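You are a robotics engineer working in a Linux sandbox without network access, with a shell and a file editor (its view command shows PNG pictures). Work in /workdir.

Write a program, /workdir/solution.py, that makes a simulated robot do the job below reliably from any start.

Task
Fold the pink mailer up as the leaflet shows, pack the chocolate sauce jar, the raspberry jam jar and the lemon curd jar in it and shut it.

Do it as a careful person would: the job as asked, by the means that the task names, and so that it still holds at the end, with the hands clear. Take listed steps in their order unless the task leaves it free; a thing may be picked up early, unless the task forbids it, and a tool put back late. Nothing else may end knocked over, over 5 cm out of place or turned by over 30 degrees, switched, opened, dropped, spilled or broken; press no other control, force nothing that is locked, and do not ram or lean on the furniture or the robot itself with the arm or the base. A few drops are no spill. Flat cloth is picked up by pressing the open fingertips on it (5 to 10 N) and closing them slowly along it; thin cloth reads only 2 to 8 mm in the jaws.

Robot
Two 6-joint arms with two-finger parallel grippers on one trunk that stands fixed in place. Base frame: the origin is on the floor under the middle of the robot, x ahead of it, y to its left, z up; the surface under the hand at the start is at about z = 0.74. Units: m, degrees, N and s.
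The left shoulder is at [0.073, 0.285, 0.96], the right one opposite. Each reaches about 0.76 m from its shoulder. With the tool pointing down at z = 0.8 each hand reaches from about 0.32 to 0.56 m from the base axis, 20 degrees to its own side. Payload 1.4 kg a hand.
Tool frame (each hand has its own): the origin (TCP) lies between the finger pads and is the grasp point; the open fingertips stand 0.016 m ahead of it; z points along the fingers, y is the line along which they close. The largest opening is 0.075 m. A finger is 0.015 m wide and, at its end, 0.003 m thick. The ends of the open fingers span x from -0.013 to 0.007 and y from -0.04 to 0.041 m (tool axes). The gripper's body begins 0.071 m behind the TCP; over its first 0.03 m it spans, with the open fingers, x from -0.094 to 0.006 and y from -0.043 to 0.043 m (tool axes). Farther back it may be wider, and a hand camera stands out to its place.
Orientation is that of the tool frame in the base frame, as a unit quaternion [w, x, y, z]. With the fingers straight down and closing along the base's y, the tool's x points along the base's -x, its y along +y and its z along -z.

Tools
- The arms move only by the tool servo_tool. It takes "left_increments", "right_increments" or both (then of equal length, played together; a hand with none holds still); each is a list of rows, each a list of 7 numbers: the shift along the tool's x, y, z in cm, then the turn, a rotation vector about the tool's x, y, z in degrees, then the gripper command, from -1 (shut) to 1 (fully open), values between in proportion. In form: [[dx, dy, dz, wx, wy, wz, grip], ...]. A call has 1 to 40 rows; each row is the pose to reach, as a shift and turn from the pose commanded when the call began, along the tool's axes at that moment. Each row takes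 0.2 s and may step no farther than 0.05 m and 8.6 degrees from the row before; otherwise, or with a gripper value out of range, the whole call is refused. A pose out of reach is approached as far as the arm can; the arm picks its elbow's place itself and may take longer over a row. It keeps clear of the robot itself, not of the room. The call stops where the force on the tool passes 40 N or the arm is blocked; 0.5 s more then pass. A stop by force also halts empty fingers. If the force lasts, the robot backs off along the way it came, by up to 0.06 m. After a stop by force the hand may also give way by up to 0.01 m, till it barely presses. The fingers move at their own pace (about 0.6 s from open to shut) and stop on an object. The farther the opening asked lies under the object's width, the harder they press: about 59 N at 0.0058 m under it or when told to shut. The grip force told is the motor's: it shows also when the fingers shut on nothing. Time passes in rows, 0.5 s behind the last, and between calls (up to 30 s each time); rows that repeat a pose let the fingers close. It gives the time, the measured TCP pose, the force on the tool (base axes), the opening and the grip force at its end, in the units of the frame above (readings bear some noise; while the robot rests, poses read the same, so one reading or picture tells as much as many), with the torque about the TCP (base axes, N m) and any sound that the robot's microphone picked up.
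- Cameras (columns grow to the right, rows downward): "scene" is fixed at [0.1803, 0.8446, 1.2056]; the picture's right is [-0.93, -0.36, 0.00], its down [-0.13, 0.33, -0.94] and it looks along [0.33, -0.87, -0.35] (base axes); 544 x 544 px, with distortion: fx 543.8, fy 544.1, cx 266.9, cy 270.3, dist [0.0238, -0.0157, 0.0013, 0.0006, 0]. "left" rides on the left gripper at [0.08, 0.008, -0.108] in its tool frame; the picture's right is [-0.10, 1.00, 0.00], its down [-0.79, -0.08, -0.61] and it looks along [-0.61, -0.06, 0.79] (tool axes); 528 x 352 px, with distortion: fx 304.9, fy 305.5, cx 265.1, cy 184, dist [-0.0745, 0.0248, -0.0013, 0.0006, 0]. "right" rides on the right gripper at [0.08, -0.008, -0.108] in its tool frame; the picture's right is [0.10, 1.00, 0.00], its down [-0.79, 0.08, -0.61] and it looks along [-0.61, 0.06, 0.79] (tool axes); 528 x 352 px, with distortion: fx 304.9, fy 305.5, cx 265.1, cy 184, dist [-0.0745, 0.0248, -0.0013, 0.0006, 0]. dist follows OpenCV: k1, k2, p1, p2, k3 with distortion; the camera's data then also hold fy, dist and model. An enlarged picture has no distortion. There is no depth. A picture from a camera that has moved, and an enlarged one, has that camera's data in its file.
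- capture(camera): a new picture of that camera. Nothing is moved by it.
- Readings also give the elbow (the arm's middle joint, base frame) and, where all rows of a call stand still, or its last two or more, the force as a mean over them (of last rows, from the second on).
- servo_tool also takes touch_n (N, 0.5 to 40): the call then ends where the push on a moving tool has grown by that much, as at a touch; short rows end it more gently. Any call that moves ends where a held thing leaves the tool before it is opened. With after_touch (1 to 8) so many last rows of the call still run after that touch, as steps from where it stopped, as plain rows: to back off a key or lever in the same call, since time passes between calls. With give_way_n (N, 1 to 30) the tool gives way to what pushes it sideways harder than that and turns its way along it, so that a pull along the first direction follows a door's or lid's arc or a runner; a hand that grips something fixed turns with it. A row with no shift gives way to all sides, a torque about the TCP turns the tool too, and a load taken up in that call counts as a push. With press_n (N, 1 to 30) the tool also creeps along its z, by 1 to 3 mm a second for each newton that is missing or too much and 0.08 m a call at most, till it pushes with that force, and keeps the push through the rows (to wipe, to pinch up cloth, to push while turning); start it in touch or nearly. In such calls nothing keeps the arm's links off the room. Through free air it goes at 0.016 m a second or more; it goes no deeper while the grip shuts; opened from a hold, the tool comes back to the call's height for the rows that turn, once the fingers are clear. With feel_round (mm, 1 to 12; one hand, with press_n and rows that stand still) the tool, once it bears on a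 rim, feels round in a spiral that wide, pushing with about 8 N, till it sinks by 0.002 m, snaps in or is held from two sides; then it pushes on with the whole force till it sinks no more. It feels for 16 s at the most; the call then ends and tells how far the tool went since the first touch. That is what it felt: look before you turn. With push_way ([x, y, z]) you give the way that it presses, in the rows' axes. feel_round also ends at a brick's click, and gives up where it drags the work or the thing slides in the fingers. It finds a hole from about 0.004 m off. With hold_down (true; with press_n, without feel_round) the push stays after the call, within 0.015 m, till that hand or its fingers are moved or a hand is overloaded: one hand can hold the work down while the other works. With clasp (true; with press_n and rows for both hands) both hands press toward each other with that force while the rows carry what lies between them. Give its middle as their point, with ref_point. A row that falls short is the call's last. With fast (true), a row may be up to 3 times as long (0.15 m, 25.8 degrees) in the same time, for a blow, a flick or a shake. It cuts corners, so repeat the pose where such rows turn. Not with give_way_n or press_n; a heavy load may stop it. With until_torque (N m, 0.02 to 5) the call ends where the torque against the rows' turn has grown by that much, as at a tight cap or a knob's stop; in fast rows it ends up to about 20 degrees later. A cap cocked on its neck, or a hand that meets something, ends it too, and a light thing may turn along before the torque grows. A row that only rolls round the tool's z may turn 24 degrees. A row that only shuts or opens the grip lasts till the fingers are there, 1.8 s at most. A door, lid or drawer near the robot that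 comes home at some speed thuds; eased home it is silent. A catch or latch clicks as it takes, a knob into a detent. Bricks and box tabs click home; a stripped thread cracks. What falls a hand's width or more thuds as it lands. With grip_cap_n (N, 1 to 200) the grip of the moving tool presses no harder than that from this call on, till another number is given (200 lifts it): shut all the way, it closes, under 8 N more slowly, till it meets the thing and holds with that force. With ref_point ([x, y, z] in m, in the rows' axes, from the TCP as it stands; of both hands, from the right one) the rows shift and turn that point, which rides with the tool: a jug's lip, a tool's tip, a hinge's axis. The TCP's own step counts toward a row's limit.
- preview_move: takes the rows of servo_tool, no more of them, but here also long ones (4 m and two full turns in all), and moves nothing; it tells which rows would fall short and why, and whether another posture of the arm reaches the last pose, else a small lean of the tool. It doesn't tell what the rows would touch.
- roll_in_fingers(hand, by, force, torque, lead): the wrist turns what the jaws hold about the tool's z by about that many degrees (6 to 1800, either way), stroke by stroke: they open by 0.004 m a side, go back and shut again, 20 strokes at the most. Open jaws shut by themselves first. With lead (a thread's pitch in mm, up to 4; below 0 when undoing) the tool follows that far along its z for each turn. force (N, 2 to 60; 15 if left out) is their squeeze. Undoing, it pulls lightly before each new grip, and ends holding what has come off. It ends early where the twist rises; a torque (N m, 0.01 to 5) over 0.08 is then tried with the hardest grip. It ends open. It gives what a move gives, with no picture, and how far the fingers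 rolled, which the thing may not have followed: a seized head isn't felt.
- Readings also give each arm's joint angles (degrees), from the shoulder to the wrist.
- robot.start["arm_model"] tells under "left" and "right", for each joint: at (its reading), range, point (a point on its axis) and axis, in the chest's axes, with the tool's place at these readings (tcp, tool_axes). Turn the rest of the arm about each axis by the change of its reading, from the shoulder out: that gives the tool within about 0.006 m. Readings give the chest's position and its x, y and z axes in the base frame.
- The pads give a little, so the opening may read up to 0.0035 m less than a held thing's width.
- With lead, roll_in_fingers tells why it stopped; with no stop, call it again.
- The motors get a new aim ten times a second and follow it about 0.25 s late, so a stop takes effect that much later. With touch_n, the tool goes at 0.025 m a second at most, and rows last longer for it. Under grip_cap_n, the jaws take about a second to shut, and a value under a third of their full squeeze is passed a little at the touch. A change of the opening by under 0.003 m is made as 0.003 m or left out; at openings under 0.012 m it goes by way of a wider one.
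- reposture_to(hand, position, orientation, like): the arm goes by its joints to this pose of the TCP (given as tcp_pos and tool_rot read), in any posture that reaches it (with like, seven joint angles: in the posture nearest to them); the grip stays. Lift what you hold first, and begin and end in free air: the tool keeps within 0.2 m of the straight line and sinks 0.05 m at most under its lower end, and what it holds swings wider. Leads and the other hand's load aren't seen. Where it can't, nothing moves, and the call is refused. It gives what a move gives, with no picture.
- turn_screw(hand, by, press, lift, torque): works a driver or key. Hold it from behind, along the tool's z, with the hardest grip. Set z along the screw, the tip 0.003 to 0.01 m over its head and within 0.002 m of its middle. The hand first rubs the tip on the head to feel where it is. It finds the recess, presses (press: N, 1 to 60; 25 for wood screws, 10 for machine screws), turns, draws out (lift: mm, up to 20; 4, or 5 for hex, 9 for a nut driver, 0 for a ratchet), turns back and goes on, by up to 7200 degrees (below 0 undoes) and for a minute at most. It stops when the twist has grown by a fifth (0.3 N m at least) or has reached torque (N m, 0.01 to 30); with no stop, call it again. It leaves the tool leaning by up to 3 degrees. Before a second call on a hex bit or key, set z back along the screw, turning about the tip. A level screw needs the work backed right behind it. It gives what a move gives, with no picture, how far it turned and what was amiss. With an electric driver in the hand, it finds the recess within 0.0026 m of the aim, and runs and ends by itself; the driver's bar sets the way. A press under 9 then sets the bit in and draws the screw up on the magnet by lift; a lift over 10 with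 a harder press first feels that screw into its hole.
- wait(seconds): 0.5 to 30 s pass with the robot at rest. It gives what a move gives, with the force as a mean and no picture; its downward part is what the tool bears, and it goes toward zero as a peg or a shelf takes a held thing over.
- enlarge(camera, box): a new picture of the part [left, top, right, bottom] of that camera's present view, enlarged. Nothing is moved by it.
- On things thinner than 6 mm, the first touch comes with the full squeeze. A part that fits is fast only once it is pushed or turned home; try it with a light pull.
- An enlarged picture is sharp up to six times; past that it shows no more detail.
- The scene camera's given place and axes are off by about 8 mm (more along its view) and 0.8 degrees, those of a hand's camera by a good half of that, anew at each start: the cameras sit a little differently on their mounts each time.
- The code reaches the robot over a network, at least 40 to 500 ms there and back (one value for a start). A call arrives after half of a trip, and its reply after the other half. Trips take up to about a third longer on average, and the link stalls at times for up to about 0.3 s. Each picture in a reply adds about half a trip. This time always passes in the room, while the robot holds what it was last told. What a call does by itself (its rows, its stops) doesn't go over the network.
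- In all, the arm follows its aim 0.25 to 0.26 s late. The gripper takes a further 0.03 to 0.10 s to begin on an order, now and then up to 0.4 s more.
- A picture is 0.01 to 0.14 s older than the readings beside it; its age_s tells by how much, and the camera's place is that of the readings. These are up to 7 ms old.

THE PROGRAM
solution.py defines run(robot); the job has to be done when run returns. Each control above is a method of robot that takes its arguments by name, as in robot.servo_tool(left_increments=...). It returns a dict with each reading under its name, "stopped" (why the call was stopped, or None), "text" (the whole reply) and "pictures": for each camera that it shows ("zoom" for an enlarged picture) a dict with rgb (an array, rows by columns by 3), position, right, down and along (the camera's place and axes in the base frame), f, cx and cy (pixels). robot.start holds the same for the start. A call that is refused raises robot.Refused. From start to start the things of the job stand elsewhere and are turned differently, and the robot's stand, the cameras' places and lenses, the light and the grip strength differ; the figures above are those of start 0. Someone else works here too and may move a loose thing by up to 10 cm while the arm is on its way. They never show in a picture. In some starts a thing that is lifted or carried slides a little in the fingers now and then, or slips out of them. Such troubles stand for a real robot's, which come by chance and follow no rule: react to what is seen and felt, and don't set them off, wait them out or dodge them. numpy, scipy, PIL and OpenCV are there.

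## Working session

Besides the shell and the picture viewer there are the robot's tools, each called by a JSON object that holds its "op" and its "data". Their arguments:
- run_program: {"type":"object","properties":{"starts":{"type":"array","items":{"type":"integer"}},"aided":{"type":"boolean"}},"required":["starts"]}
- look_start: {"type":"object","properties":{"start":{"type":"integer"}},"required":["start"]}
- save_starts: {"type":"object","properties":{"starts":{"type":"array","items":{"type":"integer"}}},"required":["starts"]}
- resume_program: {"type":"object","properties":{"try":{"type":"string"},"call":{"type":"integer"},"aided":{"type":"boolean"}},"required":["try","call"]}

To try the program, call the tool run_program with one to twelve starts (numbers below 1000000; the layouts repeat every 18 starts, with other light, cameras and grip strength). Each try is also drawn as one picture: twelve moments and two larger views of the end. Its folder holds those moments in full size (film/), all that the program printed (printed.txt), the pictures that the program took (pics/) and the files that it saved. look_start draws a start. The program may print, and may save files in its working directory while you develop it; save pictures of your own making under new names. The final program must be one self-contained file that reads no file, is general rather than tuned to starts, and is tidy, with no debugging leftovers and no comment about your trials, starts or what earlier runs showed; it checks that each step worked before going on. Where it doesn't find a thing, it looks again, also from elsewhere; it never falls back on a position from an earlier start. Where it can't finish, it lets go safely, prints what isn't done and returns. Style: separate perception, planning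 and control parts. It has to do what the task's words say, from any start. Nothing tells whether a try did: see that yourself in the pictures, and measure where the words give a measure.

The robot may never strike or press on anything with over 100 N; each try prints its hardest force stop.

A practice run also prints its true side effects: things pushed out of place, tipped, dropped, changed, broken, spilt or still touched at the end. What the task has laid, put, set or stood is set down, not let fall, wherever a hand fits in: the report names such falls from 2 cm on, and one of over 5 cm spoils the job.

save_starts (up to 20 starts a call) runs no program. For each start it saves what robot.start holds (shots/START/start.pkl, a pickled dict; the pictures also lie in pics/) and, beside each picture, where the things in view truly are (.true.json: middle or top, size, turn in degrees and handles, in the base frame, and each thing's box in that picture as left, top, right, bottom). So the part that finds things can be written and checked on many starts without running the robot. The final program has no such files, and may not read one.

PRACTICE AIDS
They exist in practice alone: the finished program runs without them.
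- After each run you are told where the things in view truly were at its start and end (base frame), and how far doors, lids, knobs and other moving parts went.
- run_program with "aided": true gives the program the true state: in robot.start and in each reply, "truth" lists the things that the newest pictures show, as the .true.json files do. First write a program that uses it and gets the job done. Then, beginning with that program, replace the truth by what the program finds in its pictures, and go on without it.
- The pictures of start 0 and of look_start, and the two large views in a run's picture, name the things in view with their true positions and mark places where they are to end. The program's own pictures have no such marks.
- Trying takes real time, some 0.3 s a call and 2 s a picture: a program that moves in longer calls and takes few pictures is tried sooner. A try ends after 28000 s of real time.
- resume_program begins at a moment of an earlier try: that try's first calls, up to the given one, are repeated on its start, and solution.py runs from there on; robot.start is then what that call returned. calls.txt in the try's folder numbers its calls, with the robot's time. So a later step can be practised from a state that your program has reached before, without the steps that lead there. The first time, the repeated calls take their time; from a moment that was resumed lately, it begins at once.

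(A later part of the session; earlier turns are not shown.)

```bash
cd /workdir && grep -v "   jar\|calibration" runs/061_start10/log.txt | cut -c1-190 | sed -n 8,200p
```

```text
   error [ 0. -0. -0.] 
   survey 0.94 0.99
-- lifting the front wall 0
-- moving the mailer 0
   glance 0.93 0.98 2792 [ 0.5 -0.8  0.2]
   survey 0.96 0.99
== CK 105 moving the mailer t=157.4 (289 -82 -109) 
   error [-0.8  0.6  0.3] 
-- moving the mailer 1
   glance 0.96 0.99 3087 [-0.2 -1.   0.1]
   survey 0.95 1.00
== CK 128 moving the mailer t=190.6 (354 -33 -119) 
   error [-2.3  1.   0.7] 
   glance 0.62 0.97 925 [-1.   2.7 -0.3]
#136 closed r [ 32 -54   8] miss [-3  3 -4] w68.5/10 F [-1 -4 24] (352 -32 -119) 
#137 rolled r [ 31 -57  10] miss [-2 -1  5] w42.8/0 F [ 0  0 11] (353 -33 -119) front:11
#140 closed r [ 31 -62   8] miss [-3  8 -4] w60.7/10 F [ 0 -6 24] (350 -31 -119) front:11
#141 rolled r [ 31 -60  11] miss [-2  9 -5] w57.5/9 F [-1 -2 12] (350 -31 -119) front:66
#144 STOP stopped in row 8 (right hand): the held thing left the tool; the commanded pose is now the measured one
#146 closed r [ 33 -66   8] miss [ -5 -18  -5] w2.5/28 F [ 0 -1 17] (345 -28 -120) front:81
#147 pinched r [ 31 -62   8] miss [-2  6  0] w2.3/27 F [ 1 -2 10] (349 -31 -119) front:88
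   survey 0.92 0.98
== CK 159 lifting the front wall t=276.3 (351 -43 -117) front:52
   error [-2.7  0.7  0.2] 
-- folding the front wall 0
   glance 0.86 0.97 968 [ 2.5  1.8 -0.1]
#166 pinched front wall r [ 30 -62  38] miss [-1 -6 -5] w2.3/56 F [0 2 0] (358 -46 -118) front:67
#168 overbent r [ 30 -26  30] miss [-1 -7 -5] w2.3/56 F [0 0 7] (357 -45 -118) front:132
#169 overbent r [ 29 -19  28] miss [  0  -9 -10] w2.7/56 F [ 0 -3  9] (358 -46 -117) lfe:-9 front:142 rfe:-9
   survey 0.87 0.98
== CK 181 folding the front wall t=310.8 (358 -41 -117) front:75
   error [-0.9  0.1  0.4] 
-- folding the back wall 0
   glance 0.79 0.97 1118 [-1.8  1.2  0.1]
#188 pinched front wall r [-50 -60  34] miss [-1 -1  0] w2.1/56 F [-1  0  0] (361 -43 -117) front:81
#196 hold l [-61 103   5] miss [-2  0  0] w0.0/41 F [ 0  0 14] (319 -19 -110) front:87
#197 sweep r [-49 -52  56] miss [-2  3  1] w2.1/56 F [ 2 -1 -2] (319 -18 -110 tilt11) back:11 front:87
#199 sweep r [-50 -24  96] miss [-1  4 -1] w2.1/55 F [ 2 -5  0] (320 -19 -110 tilt32) back:27 lid:6 front:88
#201 sweep r [-50  -3 110] miss [-1  3 -2] w2.1/56 F [ 3 -4  1] (335 -25 -110 tilt45) back:41 lid:4 front:88
#202 sprung r [-49 -43  72] miss [-2  2  0] w2.1/56 F [-2 -1  1] (319 -20 -110 tilt20) back:20 front:87
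#214 hold l [-216    2    3] miss [ 1 -2  2] w69.7/0 F [ 1  2 17] (323 -22 -111) back:14 front:75
#220 sweep r [-61 236  81] miss [-3  1  1] w0.0/40 F [ 0  2 -1] (324 -20 -111 tilt9) low:2 lwt:4 liw:3 back:22 lid:2 front:75
#222 sweep r [-62 138 175] miss [0 0 1] w0.0/40 F [-1  2 -1] (317 -19 -113 tilt9) low:2 lwt:3 liw:3 back:58 lid:9 front:75
#224 sweep r [-60  14 189] miss [-2  1 -2] w0.0/40 F [-1 -1 -1] (315 -20 -113) back:97 lid:8 front:75
#226 sweep r [-62   4 125] miss [0 3 1] w0.0/41 F [-3  0  1] (315 -20 -113) back:108 lid:6 front:75
#228 sweep r [-64  20  57] miss [  2  21 -11] w0.0/40 F [-1 -1  6] (315 -20 -113) back:121 front:75
#230 sweep r [-63  37  34] miss [  1 -15   2] w0.0/40 F [1 5 2] (314 -19 -113) back:115 front:75
#232 sweep r [-59  25  28] miss [ -3 -11  -1] w0.0/40 F [-2  2  4] (305 -15 -115) back:121 front:75
#234 sweep r [-58  15  28] miss [-4 -2 -1] w0.0/41 F [-1  3  3] (302 -14 -116) back:128 front:74
#235 sprung r [-67 162 159] miss [5 2 2] w0.0/40 F [-1 -2  0] (301 -14 -116) back:66 front:74
   survey 0.85 0.98
== CK 246 folding the back wall t=424.3 (301 -14 -116) back:66 front:74
   error [-2.   0.9 -0. ] 
-- folding the back wall 1
   glance 0.80 0.98 876 [ 0.1  1.7 -0.2]
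#253 hold l [-216    1    3] miss [ 0 -1  2] w69.7/0 F [ 0  2 17] (301 -14 -116) back:66 front:74
#258 sweep r [-62  79 189] miss [0 1 1] w0.0/43 F [ 0 -2 -1] (301 -14 -116) back:87 lid:2 front:74
#260 sweep r [-62 -10 170] miss [0 2 1] w0.0/43 F [0 0 0] (301 -14 -116) back:103 lid:4 front:74
#262 sweep r [-64  24  81] miss [ 2  4 -1] w0.0/43 F [2 2 1] (301 -14 -116) back:116 lid:4 front:74
#264 sweep r [-64  29  40] miss [2 2 2] w0.0/43 F [3 2 2] (301 -14 -116) back:132 front:74
#266 sweep r [-57  34  31] miss [ -5 -20  -4] w0.0/43 F [0 3 3] (301 -14 -116) lbe:-2 rbe:-2 back:136 front:74
#268 sweep r [-56  20  30] miss [-6 -6 -3] w0.0/43 F [-2  4  7] (292 -9 -119) lbe:-4 rbe:-4 back:138 front:74
#270 sprung r [-68 160 159] miss [6 4 2] w0.0/43 F [ 0 -1  0] (291 -8 -119) back:78 front:74
   survey 0.83 0.98
== CK 281 folding the back wall t=487.5 (292 2 -121) back:71 front:74
   error [-2.1 -0.   0.9] 
-- folding the right ears 0
-- moving the mailer 0
#282  > right hand OOR: row 13 (row 13: the arm would meet the robot's body; short by 0.004 m and 0.0 degrees)
   glance 0.71 0.95 1283 [-1.3  0.4  0.1]
#286  > right hand OOR: row 1 (row 1: the arm would meet the robot's body; short by 0.014 m and 0.0 degrees)
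#288  > right hand OOR: row 1 (row 1: the arm would meet the robot's body; short by 0.011 m and 0.0 degrees)
#290  > right hand OOR: row 1 (row 1: the arm would meet the robot's body; short by 0.014 m and 0.0 degrees)
#292  > right hand OOR: row 1 (row 1: the arm would meet the robot's body; short by 0.011 m and 0.0 degrees)
TROUBLE a hand did not get to its place
   survey 0.82 0.97
== CK 305 moving the mailer t=517.8 (292 2 -121) back:71 front:74
   error [-2.3  0.   0.9] 
-- moving the mailer 1
#306  > right hand OOR: row 12 (row 12: the arm would meet the robot's body; short by 0.005 m and 0.0 degrees)
   glance 0.73 0.96 1291 [ 0.2 -0.5 -0.1]
#310  > right hand OOR: row 1 (row 1: the arm would meet the robot's body; short by 0.007 m and 0.0 degrees)
#312  > right hand OOR: row 1 (row 1: the arm would meet the robot's body; short by 0.014 m and 1.0 degrees)
#314  > right hand OOR: row 1 (row 1: the arm would meet the robot's body; short by 0.014 m and 0.0 degrees)
#316  > right hand OOR: row 1 (row 1: the arm would meet the robot's body; short by 0.014 m and 0.0 degrees)
TROUBLE a hand did not get to its place
#319 STOP stopped in row 2 (right hand): the arm was blocked (hand on the robot's body); the commanded pose is now the measured one
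release stopped in row 2 (right hand): the arm was blocked (hand on the robot's body); the commanded pose is now the measured one
   survey 0.82 0.98
== CK 327 moving the mailer t=544.5 (292 2 -121) back:71 front:74
   error [-2.5  0.3  0.9] 
-- moving the mailer 2
#328  > right hand OOR: row 12 (row 12: the arm would meet the robot's body; short by 0.009 m and 0.0 degrees)
   glance 0.69 0.95 1251 [-1.   0.5  0.1]
#332  > right hand OOR: row 1 (row 1: the arm would meet the robot's body; short by 0.015 m and 0.0 degrees)
#334  > right hand OOR: row 1 (row 1: the arm would meet the robot's body; short by 0.009 m and 0.0 degrees)
#336  > right hand OOR: row 1 (row 1: the arm would meet the robot's body; short by 0.014 m and 0.0 degrees)
#338  > right hand OOR: row 1 (row 1: the arm would meet the robot's body; short by 0.007 m and 0.0 degrees)
TROUBLE a hand did not get to its place
   survey 0.82 0.98
== CK 351 moving the mailer t=574.1 (292 2 -121) back:71 front:74
   error [-2.6  0.1  1. ] 
-- moving the mailer 3
#352  > right hand OOR: row 13 (row 13: the arm would meet the robot's body; short by 0.022 m and 0.0 degrees)
   glance 0.73 0.95 1294 [-0.5  0.5 -0. ]
#356  > right hand OOR: row 1 (row 1: the arm would meet the robot's body; short by 0.012 m and 0.0 degrees)
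#358  > right hand OOR: row 1 (row 1: the arm would meet the robot's body; short by 0.013 m and 0.0 degrees)
#360  > right hand OOR: row 1 (row 1: the arm would meet the robot's body; short by 0.014 m and 0.0 degrees)
#362  > right hand OOR: row 1 (row 1: the arm would meet the robot's body; short by 0.013 m and 0.0 degrees)
TROUBLE a hand did not get to its place
   survey 0.82 0.98
== CK 375 moving the mailer t=603.9 (292 2 -121) back:71 front:74
   error [-2.3  0.3  1. ] 
-- moving the mailer 4
#376  > right hand OOR: row 13 (row 13: the arm would meet the robot's body; short by 0.027 m and 0.0 degrees)
TROUBLE a pose was out of reach
   survey 0.82 0.98
== CK 389 moving the mailer t=624.8 (292 2 -121) back:71 front:74
   error [-2.6 -0.1  0.9] 
-- moving the mailer 5
#390  > right hand OOR: row 12 (row 12: the arm would meet the robot's body; short by 0.008 m and 0.0 degrees)
   glance 0.72 0.96 1312 [ 0.5 -0.  -0.1]
#394  > right hand OOR: row 1 (row 1: the arm would meet the robot's body; short by 0.004 m and 0.0 degrees)
#396  > right hand OOR: row 1 (row 1: the arm would meet the robot's body; short by 0.009 m and 0.0 degrees)
#398  > right hand OOR: row 1 (row 1: the arm would meet the robot's body; short by 0.015 m and 0.0 degrees)
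#400  > right hand OOR: row 1 (row 1: the arm would meet the robot's body; short by 0.015 m and 0.0 degrees)
TROUBLE a hand did not get to its place
   survey 0.83 0.98
== CK 413 moving the mailer t=654.4 (292 2 -121) back:71 front:74
   error [-2.3  0.2  0.9] 
FAILED Unfinished('moving the mailer')
```

```bash
cd /workdir; grep -v "   jar\|calibration" runs/061_start17/log.txt | cut -c1-190 | grep -n "TROUBLE\|==\|STOP\|OOR\|FAILED\|error"
```

```text
2:== CK 51 calibrated t=82.6 (291 -8 -61) 
3:   error [ 0. -0.  0.] 
7:== CK 73 making room t=115.1 (291 -8 -61) 
8:   error [ 0. -0.  0.] 
11:#81 STOP stopped in row 10 (right hand): the held thing left the tool; the commanded pose is now the measured one
12:TROUBLE stopped in row 10 (right hand): the held thing left the tool; the commanded pose is now the measured one
13:== CK 93 making room t=143.6 (291 -8 -61) 
14:   error [ 0. -0.  0.] 
18:== CK 114 making room t=177.3 (291 -8 -61) 
19:   error [ 0. -0.  0.] 
25:== CK 145 moving the mailer t=222.4 (331 -21 -93) 
26:   error [-1.3  0.6 -0.2] 
30:== CK 169 moving the mailer t=257.9 (338 -29 -115) 
31:   error [-1.7  0.7 -0.3] 
35:== CK 192 moving the mailer t=290.8 (353 -30 -120) 
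36:   error [-1.4  0.5  0.1] 
46:== CK 223 lifting the front wall t=390.4 (351 -35 -120) front:61
47:   error [-1.3 -0.3  0.4] 
54:== CK 243 folding the front wall t=423.1 (357 -33 -120) front:77
55:   error [-0.7 -0.9  0.1] 
75:== CK 304 folding the back wall t=536.6 (307 -17 -114) back:74 front:75
76:   error [-1.9 -0.   0.1] 
79:#305  > right hand OOR: row 12 (row 12: the arm would meet the robot's body; short by 0.005 m and 0.0 degrees)
81:#309  > right hand OOR: row 3 (row 3: the arm would meet the robot's body; short by 0.017 m and 0.0 degrees)
84:== CK 329 moving the mailer t=573.6 (353 44 -90) back:71 front:77
85:   error [-2.4  0.8 -0.3] 
102:== CK 379 folding the right ears t=653.2 (355 44 -90) back:54 front:66 rbe:92 rfe:94
103:   error [-2.9  1.1  0.1] 
122:== CK 432 folding the left ears t=739.4 (351 45 -89) lbe:94 back:54 front:71 rbe:92 rfe:94 lfe:89
123:   error [-3.5 -0.1  0.1] 
133:== CK 466 raising the left outer wall t=793.8 (343 34 -90) low:45 lbe:94 back:58 front:77 rbe:92 rfe:94 lfe:89
134:   error [-3.1  0.2  0.5] 
144:== CK 499 raising the right outer wall t=846.0 (334 44 -88) low:44 back:60 front:77 row:45
145:   error [-3.3  0.5  0. ] 
151:== CK 517 moving the mailer t=874.3 (350 48 -91) low:44 back:62 front:77 row:44
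152:   error [-2.6  0.1  0.6] 
177:== CK 583 locking the right inner wall t=992.9 (351 50 -91) low:34 back:85 front:77 row:50 rwt:48 riw:62
178:   error [-2.5 -0.5  0.5] back-10
194:#611  > right hand OOR: row 3 (row 3: the arm would meet the robot's body; short by 0.004 m and 0.0 degrees)
199:== CK 643 locking the right inner wall t=1105.2 (351 51 -91) low:34 back:74 front:77 row:52 rwt:46 riw:65
200:   error [-2.4  0.   0.4] 
220:== CK 699 locking the right inner wall t=1212.9 (351 52 -91) low:34 back:85 front:77 row:52 rwt:46 riw:66
221:   error [-2.5 -0.4  0.3] back-10
222:FAILED Unfinished('locking the right inner wall')
```

```bash
cd /workdir && grep -v "   jar\|calibration" runs/061_start17/log.txt | cut -c1-175 | sed -n '9,12p;37,45p;56,74p;85,198p' | grep -v "survey\|error"
```

```text
-- making room 1
#79 took lemon curd jar r [-297   49   21] miss [1 1 3] w42.5/29 F [ 1 -2  2] (291 -8 -61) 
#81 STOP stopped in row 10 (right hand): the held thing left the tool; the commanded pose is now the measured one
TROUBLE stopped in row 10 (right hand): the held thing left the tool; the commanded pose is now the measured one
   glance 0.62 0.97 877 [ 1.   1.5 -0.3]
#200 closed r [ 31 -56   6] miss [-3  4 -2] w66.2/11 F [ 1 -4 22] (351 -29 -120) 
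#201 rolled r [ 30 -56   6] miss [-1 -1  7] w44.3/0 F [2 2 8] (354 -31 -120) front:11
#204 closed r [ 37 -61   6] miss [-9  6 -2] w59.4/7 F [-1 -6 21] (352 -30 -120) front:9
#205 rolled r [ 36 -57   8] miss [-7  6 -2] w58.0/10 F [ 1 -1 11] (352 -30 -120) front:63
#209 closed r [ 36 -65   7] miss [-7  0 -3] w41.0/6 F [ 0 -3 18] (346 -28 -120) front:45
#210 rolled r [ 31 -53  11] miss [-3 -5  4] w14.0/14 F [-3 -4 15] (353 -33 -118 tilt3) back:3 front:118
#211 pinched r [ 32 -57   7] miss [-3  0  1] w2.5/24 F [ 0  0 10] (353 -34 -118) front:89
-- folding the back wall 0
   glance 0.83 0.97 1080 [ 0.2  1.6 -0.1]
#249 pinched front wall r [-49 -59  34] miss [-2 -2  0] w2.2/59 F [-2 -1 -1] (359 -36 -120) front:82
#258 hold l [-62 105   8] miss [-2 -2 -3] w0.0/45 F [ 0  0 15] (321 -22 -111) front:87
#259 sweep r [-49 -48  58] miss [-2 -1  0] w2.2/59 F [-1 -1 -2] (321 -22 -111 tilt12) back:11 front:86
#261 sweep r [-51 -18  93] miss [ 0 -1  1] w2.2/59 F [-1 -1 -2] (323 -24 -110 tilt33) back:30 front:87 lid:2
#263 sweep r [-51   2 107] miss [ 0 -2  1] w2.2/59 F [-1 -1 -1] (337 -29 -110 tilt44) back:42 front:88 lid:2
#264 sprung r [-50 -39  73] miss [-1 -1 -1] w2.2/59 F [1 2 0] (322 -22 -110 tilt20) back:19 front:86
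#273 hold l [-215    0    5] miss [0 0 0] w70.2/0 F [ 1  1 18] (320 -21 -111) back:16 front:75
#278 sweep r [-62 239  81] miss [-2 -2  0] w0.0/43 F [0 0 0] (320 -20 -111 tilt9) low:2 lwt:3 liw:3 back:23 front:75 lid:2
#280 sweep r [-63 144 179] miss [ 1 -6 -3] w0.0/43 F [0 5 1] (320 -20 -111 tilt8) low:2 lwt:3 liw:2 back:57 front:75 lid:10
#282 sweep r [-62  11 187] miss [ 0  4 -1] w0.0/44 F [-1  0 -1] (320 -21 -111) back:101 front:75 lid:8
#284 sweep r [-62   4 126] miss [0 3 0] w0.0/44 F [-2 -1  0] (320 -21 -111) back:111 front:75 lid:7
#286 sweep r [-64  23  54] miss [ 2 18 -8] w0.0/43 F [0 0 5] (320 -21 -111) back:126 front:75
#288 sweep r [-66  11  45] miss [ 4 10 -8] w0.0/43 F [-1 -2 12] (320 -21 -111) lbe:-4 back:139 front:75 rbe:-4
#290 sweep r [-49  45  21] miss [-13 -31   6] w0.0/43 F [0 2 5] (320 -21 -111) back:132 front:75
#292 sweep r [-54  26  24] miss [ -8 -12   3] w0.0/43 F [1 4 3] (308 -18 -114) back:133 front:75
#293 sprung r [-61 160 161] miss [-1  4  0] w0.0/43 F [-1 -2  1] (307 -17 -114) back:74 front:75
   glance 0.78 0.97 753 [-1.  -0.1 -0.3]
#335 hold l [-215    0    4] miss [-1  0  1] w69.8/0 F [ 1  0 20] (353 44 -90) back:71 front:77
#339 sweep r [-140   65   10] miss [-2  2  5] w0.0/41 F [ 1  3 -1] (353 44 -90) back:71 front:77 rbe:11
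#341 sweep r [-135   41   25] miss [ 0 -1  0] w0.0/42 F [0 1 0] (351 44 -91 tilt4) low:2 back:71 front:77 rbe:33
#343 sweep r [-115   23   32] miss [1 2 1] w0.0/42 F [-2  0  0] (351 44 -91 tilt5) low:2 back:71 front:77 rbe:73
#345 sweep r [-88  26  34] miss [ 1 -1 -2] w0.0/41 F [0 0 1] (351 44 -91 tilt4) low:2 back:59 front:77 rbe:112
#347 sweep r [-69  37  19] miss [4 4 5] w0.0/41 F [-2  0  0] (352 44 -91 tilt3) low:2 back:54 front:77 rbe:144
#349 sweep r [-63  48  15] miss [3 3 4] w0.0/42 F [-2 -1  0] (354 45 -90 tilt4) low:2 back:53 front:77 rbe:166
#351 sprung r [-112   25   35] miss [-1  0 -2] w0.0/42 F [ 1  0 -1] (355 44 -90) back:53 front:77 rbe:92
#357 sweep r [-138  -54   22] miss [-3  0 -2] w0.0/42 F [ 1 -2  1] (355 44 -90) back:53 front:82 rbe:92 rfe:8
#359 sweep r [-133  -39   27] miss [5 7 3] w0.0/41 F [-1 -3  0] (355 44 -90 tilt2) low:2 back:53 front:91 rbe:92 rfe:32
#361 sweep r [-98 -18  36] miss [-3 -4 -3] w0.0/41 F [-1  0  0] (355 44 -90) back:53 front:74 rbe:92 rfe:101
#363 sweep r [-75 -33  28] miss [1 3 1] w0.0/42 F [-2 -1  1] (355 44 -90) back:53 front:70 rbe:92 rfe:138
#365 sweep r [-63 -52  20] miss [ 3  0 -1] w0.0/42 F [-3  0  1] (355 44 -90) back:54 front:68 rbe:92 rfe:172
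#367 sprung r [-112  -25   32] miss [-1  1  1] w0.0/41 F [ 1  1 -1] (355 44 -90) back:54 front:66 rbe:92 rfe:94
== CK 379 folding the right ears t=653.2 (355 44 -90) back:54 front:66 rbe:92 rfe:94
-- folding the left ears 0
   glance 0.89 0.97 932 [ 1.8 -1.4 -0.2]
#386 hold r [-213    2    5] miss [-2 -2  0] w69.8/0 F [ 0  2 19] (355 44 -90) back:54 front:66 rbe:92 rfe:94
#392 sweep l [-134   67    1] miss [-7 -1 14] w0.0/45 F [-2  4  0] (355 44 -90) lbe:8 back:54 front:66 rbe:92 rfe:94
#394 sweep l [-132   39   25] miss [-2  1  0] w0.0/45 F [ 0  2 -1] (347 44 -88 tilt4) lbe:29 back:54 front:66 row:2 rbe:92 rfe:94
#396 sweep l [-115   22   31] miss [1 3 2] w0.0/44 F [-2  2 -2] (347 44 -88 tilt5) lbe:72 back:70 front:66 row:3 rbe:92 rfe:94
#398 sweep l [-86  27  35] miss [-1 -2 -3] w0.0/45 F [-1  1  0] (347 45 -88) lbe:122 back:66 front:66 rbe:92 rfe:94
#400 sweep l [-67  41  23] miss [2 0 2] w0.0/44 F [-1 -1  1] (347 45 -88) lbe:161 back:61 front:66 rbe:92 rfe:94
#402 sweep l [-62  53  18] miss [ 2 -2  1] w0.0/45 F [-1 -2  1] (348 45 -88) lbe:172 back:45 front:66 rbe:92 rfe:94
#403 sprung l [-115   23   33] miss [ 2  1 -1] w0.0/45 F [ 1 -2  1] (348 45 -88) lbe:94 back:54 front:66 rbe:92 rfe:94
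#409 sweep l [-141  -66   16] miss [-1  2  0] w0.0/44 F [ 1 -2 -1] (348 45 -88) lbe:94 back:54 front:81 rbe:92 rfe:94 lfe:10
#411 sweep l [-137  -44   25] miss [-1  1 -1] w0.0/44 F [ 0 -3  0] (351 45 -89 tilt2) lbe:94 back:54 front:84 row:2 rbe:92 rfe:94 lfe:35
#413 sweep l [-115  -19   34] miss [ 0 -6 -1] w0.0/44 F [-1 -1  0] (351 45 -89) lbe:94 back:54 front:80 rbe:92 rfe:94 lfe:80
#415 sweep l [-88 -26  32] miss [0 2 0] w0.0/45 F [-1  0  1] (351 45 -89) lbe:94 back:54 front:73 rbe:92 rfe:94 lfe:113
#417 sweep l [-66 -41  23] miss [0 2 0] w0.0/44 F [-2  0  1] (351 45 -89) lbe:94 back:54 front:71 rbe:92 rfe:94 lfe:149
#419 sweep l [-60 -53  18] miss [0 2 0] w0.0/45 F [-1  0  0] (351 45 -89) lbe:94 back:54 front:71 rbe:92 rfe:94 lfe:166
#420 sprung l [-115  -25   31] miss [2 1 2] w0.0/45 F [1 1 0] (351 45 -89) lbe:94 back:54 front:71 rbe:92 rfe:94 lfe:89
== CK 432 folding the left ears t=739.4 (351 45 -89) lbe:94 back:54 front:71 rbe:92 rfe:94 lfe:89
-- raising the left outer wall 0
   glance 0.83 0.97 1281 [ 0.3  0.3 -0.1]
#437 pinched front wall r [-62 -62  37] miss [ 1  0 -1] w2.2/59 F [-1  0  1] (350 44 -89) lbe:94 back:56 front:80 rbe:92 rfe:94 lfe:89
#447 sweep l [-183    0   80] miss [-6  4 -3] w0.0/45 F [-2  1  0] (343 34 -90) low:36 lbe:94 liw:8 back:58 front:91 rbe:92 rfe:94 lfe:89
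#449 sweep l [-143    0  107] miss [-2  4  1] w0.0/46 F [-1  0 -2] (343 34 -90) low:60 lbe:94 liw:8 back:58 front:91 rbe:92 rfe:94 lfe:89
#451 sweep l [-107    3  112] miss [0 1 0] w11.9/0 F [ 0  2 -1] (343 34 -90) low:83 lbe:94 liw:6 back:58 front:91 rbe:92 rfe:94 lfe:89
#453 sweep l [-92   5 108] miss [ 0 -1 -1] w19.8/0 F [0 1 2] (343 34 -90) low:90 lbe:94 liw:8 back:58 front:91 rbe:92 rfe:94 lfe:90
#454 sprung l [-190    1   79] miss [2 2 0] w0.0/45 F [ 1 -1  0] (343 34 -90) low:45 lbe:94 back:58 front:91 rbe:92 rfe:94 lfe:89
== CK 466 raising the left outer wall t=793.8 (343 34 -90) low:45 lbe:94 back:58 front:77 rbe:92 rfe:94 lfe:89
-- raising the right outer wall 0
   glance 0.74 0.98 1292 [-0.7 -1.2 -0.1]
#471 pinched front wall l [-62 -60  36] miss [ 1  0 -1] w2.2/58 F [0 0 0] (343 35 -89) low:45 lbe:94 back:59 front:83 rbe:92 rfe:93 lfe:89
#480 sweep r [-184   -1   79] miss [-6  4 -2] w0.0/45 F [-1  1 -2] (334 45 -88) low:44 back:59 front:91 row:34 rwt:10 riw:9
#482 sweep r [-145    0  106] miss [0 3 2] w0.0/45 F [-1  0 -1] (334 45 -88) low:44 back:59 front:90 row:58 rwt:8 riw:8
#484 sweep r [-106    2  112] miss [-1  0 -1] w11.9/0 F [-1  1  0] (334 45 -88) low:44 back:59 front:90 row:83 rwt:7 riw:6
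#486 sweep r [-92   4 110] miss [ 0 -1 -2] w19.8/0 F [-1 -1  1] (334 45 -88) low:44 back:59 front:90 row:90 rwt:9 riw:8
#487 sprung r [-188    4   79] miss [ 0 -1 -1] w0.0/45 F [ 0 -1  0] (334 44 -88) low:44 back:59 front:90 row:45
== CK 499 raising the right outer wall t=846.0 (334 44 -88) low:44 back:60 front:77 row:45
-- locking the right inner wall 0
-- moving the mailer 0
   glance 0.64 0.96 1278 [ 0.6  1.1 -0.5]
#504 pinched front wall r [-51 -60  36] miss [ 0  0 -2] w2.2/59 F [ 0  0 -1] (332 44 -88) low:44 back:60 front:83 row:45
== CK 517 moving the mailer t=874.3 (350 48 -91) low:44 back:62 front:77 row:44
   glance 0.80 0.99 1911 [ 0.   0.1 -0.2]
#523 on ears l [-99   7  65] miss [-1  6  0] w56.9/0 F [-1 -1  6] (350 48 -91) low:36 lbe:95 back:68 front:77 row:44
#524 ears 70 l [-100   -3   60] miss [ 0 11  2] w49.0/0 F [ 0 -1  7] (350 48 -90) low:33 lbe:95 back:81 front:77 row:44
#525 ears 77 l [-100   -2   59] miss [0 6 0] w42.5/0 F [-1  0  9] (350 48 -90) low:33 lbe:95 back:81 front:79 row:44
#526 ears 84 l [-99   0  57] miss [-1  1 -2] w32.4/0 F [-1  0  8] (350 48 -90) low:32 lbe:96 back:82 front:82 row:44
#527 ears 92 l [-98   1  55] miss [-2 -3 -5] w27.4/0 F [0 0 8] (350 48 -90) low:32 lbe:97 back:84 front:84 row:44
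#528 ears held l [-96   1  56] miss [-4 -3 -6] w27.0/0 F [ 1 -1 13] (350 48 -90) low:32 lbe:98 back:84 front:85 row:44
#532 sweep r [-172    3   91] miss [-1  0  1] w0.0/45 F [ 1  1 -1] (351 48 -90) low:32 lbe:98 back:84 front:85 row:54
#534 sweep r [-126    2  111] miss [1 1 2] w2.2/0 F [-1  0  0] (351 48 -90) low:32 lbe:99 back:84 front:85 row:80 rwt:2 riw:2
#536 sweep r [-96   2 108] miss [ 3  0 -1] w19.8/0 F [-2 -1  1] (351 48 -90) low:32 lbe:99 back:84 front:85 row:91 rwt:14 riw:12
#538 roll 130 r [-74   3 107] miss [ 0  0 -1] w32.8/0 F [-3 -2  1] (351 48 -90) low:32 lbe:100 back:84 front:85 row:91 rwt:27 riw:14 lfe:95
#540 roll 154 r [-55   3  93] miss [-5 -1 -2] w55.8/0 F [-1  0  2] (351 48 -90) low:32 lbe:100 back:84 front:85 row:91 rfe:95 rwt:52 riw:13 lfe:95
#542 roll 178 r [-56   3  69] miss [3 0 2] w67.7/0 F [-1  0  1] (351 48 -90) low:32 lbe:100 back:84 front:85 row:82 rwt:88 riw:12 lfe:95
#544 roll 202 r [-54   4  57] miss [-2 -1 -5] w66.2/1 F [ 0 -1  6] (351 48 -90) low:32 lbe:100 back:84 front:85 row:86 rbe:97 rwt:76 riw:35 lfe:95
#546 roll 226 r [-58   5  30] miss [-1 -2  0] w49.3/0 F [0 0 1] (351 48 -90) low:32 lbe:101 back:84 front:85 row:88 rwt:86 riw:52 lfe:95
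#548 roll 250 r [-70   5  16] miss [-3 -2 -2] w34.2/1 F [0 1 0] (351 48 -90) low:32 lbe:101 back:84 front:85 row:89 rwt:93 riw:62 lfe:95
#549 squeeze 15 r [-81   5  16] miss [-2 -2  2] w22.3/9 F [0 0 0] (351 49 -90) low:32 lbe:101 back:85 front:85 row:89 rwt:84 riw:83 lfe:96
#550 squeeze 15 r [-85   5  16] miss [-6 -2  2] w19.1/9 F [1 0 1] (351 49 -90) low:32 lbe:101 back:85 front:85 row:89 rwt:78 riw:91 lfe:96
#551 squeeze 25 r [-94   5  16] miss [-2 -2  1] w8.6/37 F [0 0 1] (351 49 -90) low:32 lbe:102 back:85 front:85 row:90 rwt:69 riw:111 lfe:96
#552 squeeze 40 r [-94   5  16] miss [-2 -2  1] w8.6/38 F [1 2 0] (351 49 -90) low:32 lbe:102 back:85 front:85 row:90 rwt:69 riw:111 lfe:96
#559 hold r [-83   1  67] miss [-9 -1  0] w0.0/44 F [ 1  0 15] (351 49 -91) low:32 lbe:102 back:85 front:86 row:57 rbe:98 rwt:47 riw:71 lfe:97
#565 hold r [-87 -22  68] miss [-5 -2 -1] w0.0/45 F [ 1 -1 17] (351 50 -91) low:32 lbe:103 back:85 front:86 row:52 rbe:96 rfe:95 rwt:46 riw:74 lfe:97
#571 hold r [-89  27  68] miss [-3 -3 -1] w0.0/45 F [ 0  0 17] (351 50 -91) low:32 lbe:103 back:85 front:86 row:50 rbe:95 rfe:95 rwt:46 riw:74 lfe:98
== CK 583 locking the right inner wall t=992.9 (351 50 -91) low:34 back:85 front:77 row:50 rwt:48 riw:62
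-- locking the right inner wall 1
   glance 0.77 0.99 1827 [-0.1  0.2 -0. ]
#590 on ears l [-100   -1   58] miss [0 7 2] w42.8/0 F [ 1 -1  6] (351 50 -91) low:33 back:84 front:77 row:50 rwt:48 riw:62
#591 ears 83 l [-100    1   58] miss [ 0  1 -1] w36.4/0 F [ 0 -1  7] (351 50 -91) low:33 lbe:95 back:84 front:79 row:50 rwt:48 riw:62
#592 ears 92 l [-97   2  55] miss [-3 -4 -5] w26.3/0 F [ 1 -2  9] (351 50 -91) low:32 lbe:99 back:86 front:82 row:50 rwt:48 riw:62
#593 ears held l [-95   2  56] miss [-5 -4 -6] w25.9/0 F [ 2 -1 14] (351 50 -91) low:32 lbe:99 back:86 front:83 row:50 rwt:48 riw:62
#596 sweep r [-109    2   67] miss [-2  0 -2] w72.0/0 F [-1  1 -1] (351 50 -91) low:32 lbe:100 back:86 front:83 row:56 rwt:48 riw:62 lfe:95
#598 sweep r [-91   3  65] miss [ 2 -1  2] w60.1/0 F [-1 -1  1] (351 50 -91) low:32 lbe:100 back:86 front:83 row:78 rwt:48 riw:62 lfe:95
#600 sweep r [-80   3  64] miss [3 0 0] w56.2/0 F [-2  0  2] (351 50 -91) low:32 lbe:101 back:86 front:83 row:90 rwt:48 riw:62 lfe:96
#602 roll 226 r [-60   4  31] miss [ 0 -1 -2] w47.5/0 F [-3 -1  2] (351 50 -91) low:32 lbe:101 back:86 front:83 row:87 rwt:62 riw:77 lfe:96
#604 roll 250 r [-74   2  13] miss [-2  0  2] w29.9/1 F [0 0 1] (351 50 -91) low:32 lbe:102 back:86 front:83 row:89 rwt:69 riw:91 lfe:96
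#605 squeeze 15 r [-86   3  10] miss [ 1 -1  4] w18.7/1 F [0 0 0] (351 50 -91) low:32 lbe:102 back:86 front:83 row:89 rwt:75 riw:96 lfe:96
#606 squeeze 15 r [-95   3  10] miss [-1  0  4] w9.0/9 F [ 0 -1  1] (351 51 -91) low:32 lbe:103 back:87 front:83 row:90 rwt:69 riw:111 lfe:97
#607 squeeze 25 r [-95   3  10] miss [-1  0  4] w8.6/22 F [1 0 0] (351 51 -91) low:32 lbe:103 back:87 front:83 row:90 rwt:69 riw:111 lfe:97
#608 squeeze 40 r [-95   3  10] miss [-1  0  4] w8.6/34 F [1 1 0] (351 51 -91) low:32 lbe:103 back:87 front:83 row:90 rwt:69 riw:111 lfe:97
#611  > right hand OOR: row 3 (row 3: the arm would meet the robot's body; short by 0.004 m and 0.0 degrees)
#617 hold r [-81   1  67] miss [-11  -1   0] w0.0/45 F [ 2  0 17] (351 51 -91) low:32 lbe:104 back:87 front:84 row:58 rfe:103 rwt:50 riw:68 lfe:98
#625 hold r [-86 -21  68] miss [-6 -3 -1] w0.0/45 F [ 0 -1 15] (351 51 -91) low:32 lbe:105 back:87 front:85 row:54 rfe:98 rwt:45 riw:74 lfe:99
#631 hold r [-88  25  68] miss [-4 -1  0] w0.0/45 F [ 0 -1 16] (351 51 -91) low:32 lbe:105 back:87 front:85 row:52 rfe:97 rwt:46 riw:74 lfe:99
```

```bash
cd /workdir && grep -h "roll 2[25]\|squeeze\|click\|hold [lr].* 6[0-9]\]\|==" runs/058*/log.txt runs/057*/log.txt runs/05[0-6]*/log.txt | grep -v "raising\|folding\|moving\|lifting\|calib\|room" | cut -c1-150 | head -60
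```

```text
#499 roll 226 r [-56   5  32] miss [-3 -2 -1] w50.2/0 F [1 0 1] (352 55 -88) lfe:98 front:87 low:32 lbe:102 back:87 row:89 rwt:98 riw:35
#501 roll 250 r [-75   6  15] miss [ 0 -4  0] w30.4/1 F [2 1 0] (353 56 -88) lfe:98 front:87 low:32 lbe:102 back:87 row:90 rwt:99 riw:60
#502 squeeze 15 r [-78   5  15] miss [-4 -3  1] w26.3/12 F [-1  0  3] (353 56 -88) lfe:98 front:87 low:32 lbe:102 back:87 row:90 rwt:92 riw:70
#503 squeeze 15 r [-80   5  16] miss [-8 -3  0] w24.2/10 F [0 1 3] (353 56 -88) lfe:98 front:87 low:32 lbe:102 back:87 row:89 rwt:90 riw:75
#504 squeeze 25 r [-94   5  15] miss [-1 -2  1] w8.8/36 F [-2  0  2] (353 56 -88) lfe:99 front:87 low:32 lbe:103 back:87 row:90 rwt:72 riw:108
#505 squeeze 40 r [-95   5  15] miss [-1 -3  1] w8.5/42 F [ 0 -1  2] (353 56 -88) lfe:99 front:87 low:32 lbe:103 back:87 row:90 rwt:72 riw:108
#512  > heard: click, click
#512 hold r [-89   1  65] miss [-3 -1  2] w0.0/44 F [ 0  0 15] (353 56 -88) lfe:99 front:88 low:32 lbe:103 back:88 row:90 rwt:93 riw:88
== CK 524 locking the right inner wall t=859.8 (353 57 -88) front:88 low:34 back:88 row:90 rwt:92 riw:88
#551 squeeze 15 l [-79   6  17] miss [-3 -4  0] w25.6/12 F [-1  1  2] (358 56 -88) lwt:95 liw:68
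#552 squeeze 15 l [-81   7  17] miss [-7 -4  0] w24.1/12 F [ 0 -1  2] (358 56 -88) liw:73
#553 squeeze 25 l [-89   7  17] miss [-3 -4  0] w15.5/12 F [-2  0  1] (358 56 -88) lwt:72 liw:100
#554 squeeze 40 l [-95   6  17] miss [ 0 -3  0] w8.7/31 F [1 1 1] (358 56 -88) lwt:72 liw:108
#564  > heard: click, click
#564 hold l [-90   3  66] miss [-2 -3  1] w0.0/44 F [ 0  1 15] (358 56 -88) 
== CK 574 locking the left inner wall t=936.5 (358 56 -88) 
#505 squeeze 15 r [-67  12  34] miss [-9 -9 -1] w38.3/11 F [1 0 6] (354 56 -88) front:90 low:44 back:72 row:89 rwt:34 riw:108
#506 squeeze 15 r [-68  12  34] miss [-14 -10  -2] w37.0/12 F [2 0 6] (354 56 -88) front:90 low:44 back:73 row:89 rwt:34 riw:109
#507 squeeze 25 r [-70  12  34] miss [-13  -9  -2] w34.0/21 F [-1  0  5] (354 56 -88) front:90 low:44 back:73 row:89 rwt:34 riw:111
#508 squeeze 40 r [-74  12  34] miss [-11  -9  -1] w29.7/30 F [-1  1  4] (354 56 -88) front:90 low:44 back:73 row:90 rwt:35 riw:114
== CK 525 locking the right inner wall t=854.7 (355 55 -88) front:82 low:44 back:74 row:51 rwt:32 riw:65
#557 squeeze 15 r [-61  -1   9] miss [-25   3   3] w19.7/0 F [0 1 1] (353 64 -86) front:91 low:44 back:72 rfe:115 row:22 rwt:32 riw:65
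#558 squeeze 15 r [-73  -1   8] miss [-23   3   3] w8.6/0 F [-1 -1  2] (353 64 -86) front:91 low:44 back:72 rfe:103 row:22 rwt:31 riw:64
#559 squeeze 25 r [-87   1   8] miss [-12   2   3] w2.4/24 F [-2  0  1] (353 64 -86) front:91 low:44 back:70 row:22 rwt:29 rbe:84 riw:60
#560 squeeze 40 r [-87   1   8] miss [-12   2   3] w2.3/34 F [-2  0  2] (353 64 -86) front:91 low:44 back:70 row:22 rwt:29 rbe:84 riw:60
== CK 583 locking the right inner wall t=941.7 (348 64 -88) front:82 low:44 back:70 row:22 rwt:29 rbe:78 riw:60
#620 squeeze 15 r [-84   0  12] miss [-1  3  4] w20.4/0 F [ 1  1 -1] (340 65 -88) front:91 low:43 back:71 row:22 rwt:29 riw:60
#621 squeeze 15 r [-94   0  13] miss [-1  2  3] w9.5/0 F [-1 -1 -1] (340 65 -88) front:91 low:43 back:71 row:22 rwt:29 riw:60
#622 squeeze 25 r [-98   0  13] miss [-1  2  4] w2.5/25 F [1 1 0] (340 66 -88) front:91 low:43 back:72 row:22 rwt:29 riw:60
#623 squeeze 40 r [-98   1  13] miss [-1  2  4] w2.3/34 F [0 1 0] (340 66 -88) front:91 low:43 back:72 row:22 rwt:29 riw:60
== CK 646 locking the right inner wall t=1034.1 (339 66 -89) front:82 low:43 back:71 row:22 rwt:28 riw:58
#458  > heard: click, click
#458 hold r [-92   0  68] miss [-1  0 -1] w50/0 F [1 2 9] (361 -6 -91) low:44 lfe:92 lbe:92 front:90 back:83 riw:99 lid:6 rwt:81 rbe:90 row:90 rfe:90
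== CK 465 pressed t=783.2 (361 -6 -91) low:44 lfe:92 lbe:92 front:90 back:83 riw:86 lid:6 rwt:93 rbe:90 row:90 rfe:90
#471 hold r [-92   0  66] miss [-1  0  2] w50/0 F [ 1  0 10] (361 -7 -91) low:44 lfe:92 lbe:92 front:90 back:83 riw:86 lid:4 rwt:93 rbe:90 row:90 rfe:
== CK 474 held t=798.5 (361 -7 -91) low:44 lfe:92 lbe:92 front:90 back:88 riw:86 lid:4 rwt:93 rbe:90 row:90 rfe:90
#492 roll 226 l [-52   8  37] miss [-6 -6 -6] w50/0 F [-1 -1  3] (360 -11 -91) low:88 lwt:91 lfe:91 liw:39 lbe:91 front:90 back:88 riw:86 lid:5 rwt:93
#494 roll 250 l [-70   4  15] miss [-6 -1  0] w30/0 F [1 0 2] (360 -11 -91) low:89 lwt:98 lfe:90 liw:61 lbe:90 front:90 back:88 riw:86 lid:5 rwt:93 rb
== CK 494 rolled t=826.6 (360 -11 -91) low:89 lwt:98 lfe:90 liw:61 lbe:90 front:90 back:88 riw:86 lid:5 rwt:93 rbe:90 row:90 rfe:90
#495 squeeze 15 l [-74   4  15] miss [-8 -1  0] w25/12 F [1 0 4] (360 -11 -91) low:89 lwt:92 lfe:90 liw:71 lbe:90 front:90 back:88 riw:86 lid:5 rwt:93
#496 squeeze 15 l [-77   4  16] miss [-12  -1   0] w22/10 F [2 0 2] (360 -11 -91) low:89 lwt:85 lfe:90 liw:82 lbe:90 front:90 back:88 riw:86 lid:5 rwt
#497 squeeze 25 l [-90   4  16] miss [-6 -1 -1] w9/20 F [2 1 1] (360 -11 -91) low:90 lwt:70 lfe:90 liw:110 lbe:90 front:90 back:88 riw:86 lid:5 rwt:93
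#498 squeeze 40 l [-90   4  16] miss [-6 -1  0] w9/33 F [1 0 2] (360 -11 -91) low:90 lwt:70 lfe:90 liw:110 lbe:90 front:90 back:88 riw:86 lid:5 rwt:93
== CK 498 squeezed t=833.2 (360 -11 -91) low:90 lwt:70 lfe:90 liw:110 lbe:90 front:90 back:88 riw:86 lid:5 rwt:93 rbe:90 row:90 rfe:90
== CK 503 left rolled t=840.4 (360 -11 -91) low:90 lwt:77 lfe:90 liw:102 lbe:90 front:90 back:88 riw:86 lid:5 rwt:93 rbe:90 row:90 rfe:90
#507  > heard: click, click
#507 hold l [-95   1  66] miss [ 2 -1  2] w50/0 F [ 0  1 21] (360 -11 -91) low:90 lwt:80 lfe:90 liw:99 lbe:90 front:90 back:88 riw:86 lid:4 rwt:93 rbe
== CK 514 tray t=863.1 (362 -12 -90) low:90 lwt:80 lfe:90 liw:99 lbe:90 front:90 back:89 riw:86 lid:3 rwt:93 rbe:90 row:90 rfe:90
#518 hold l [-93   2  67] miss [ 1 -2  0] w0/34 F [ 0  0 17] (362 -12 -90) low:90 lwt:87 lfe:90 liw:94 lbe:90 front:90 back:89 riw:86 lid:3 rwt:93 rbe
== CK 542 leant t=910.1 (367 -15 -89) low:90 lwt:87 lfe:90 liw:93 lbe:90 front:90 back:89 riw:87 lid:-21 rwt:93 rbe:90 row:90 rfe:90
== CK 583 packed t=988.6 (367 -15 -89) low:90 lwt:87 lfe:90 liw:93 lbe:90 front:90 back:89 riw:87 lid:-21 rwt:93 rbe:90 row:90 rfe:90
== CK 611 wing t=1029.5 (368 -17 -88) lW:87 lid:-21
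== CK 641 wings t=1073.2 (372 -2 -85) lW:85 lid:2
== CK 634 wing t=1063.0 (375 -20 -87) lW:87 lid:-18 tuck:22
== CK 644 tuck t=1079.8 (376 -21 -87) lW:87 lid:-19 tuck:50
== CK 657 lowered t=1097.2 (376 -21 -87) lW:88 lid:53 rW:95 tuck:58
== CK 664 squeezed t=1103.1 (400 -23 -91) lW:88 lid:62 rW:95 tuck:62
== CK 669 entered t=1107.3 (400 -23 -91) lW:89 lid:76 rW:95 tuck:60
== CK 681 shut t=1126.4 (400 -23 -91) lW:88 lid:53 rW:95 tuck:39
== CK 656 lowered t=1096.3 (376 -21 -87) lW:88 lid:48 rW:95 tuck:78
```

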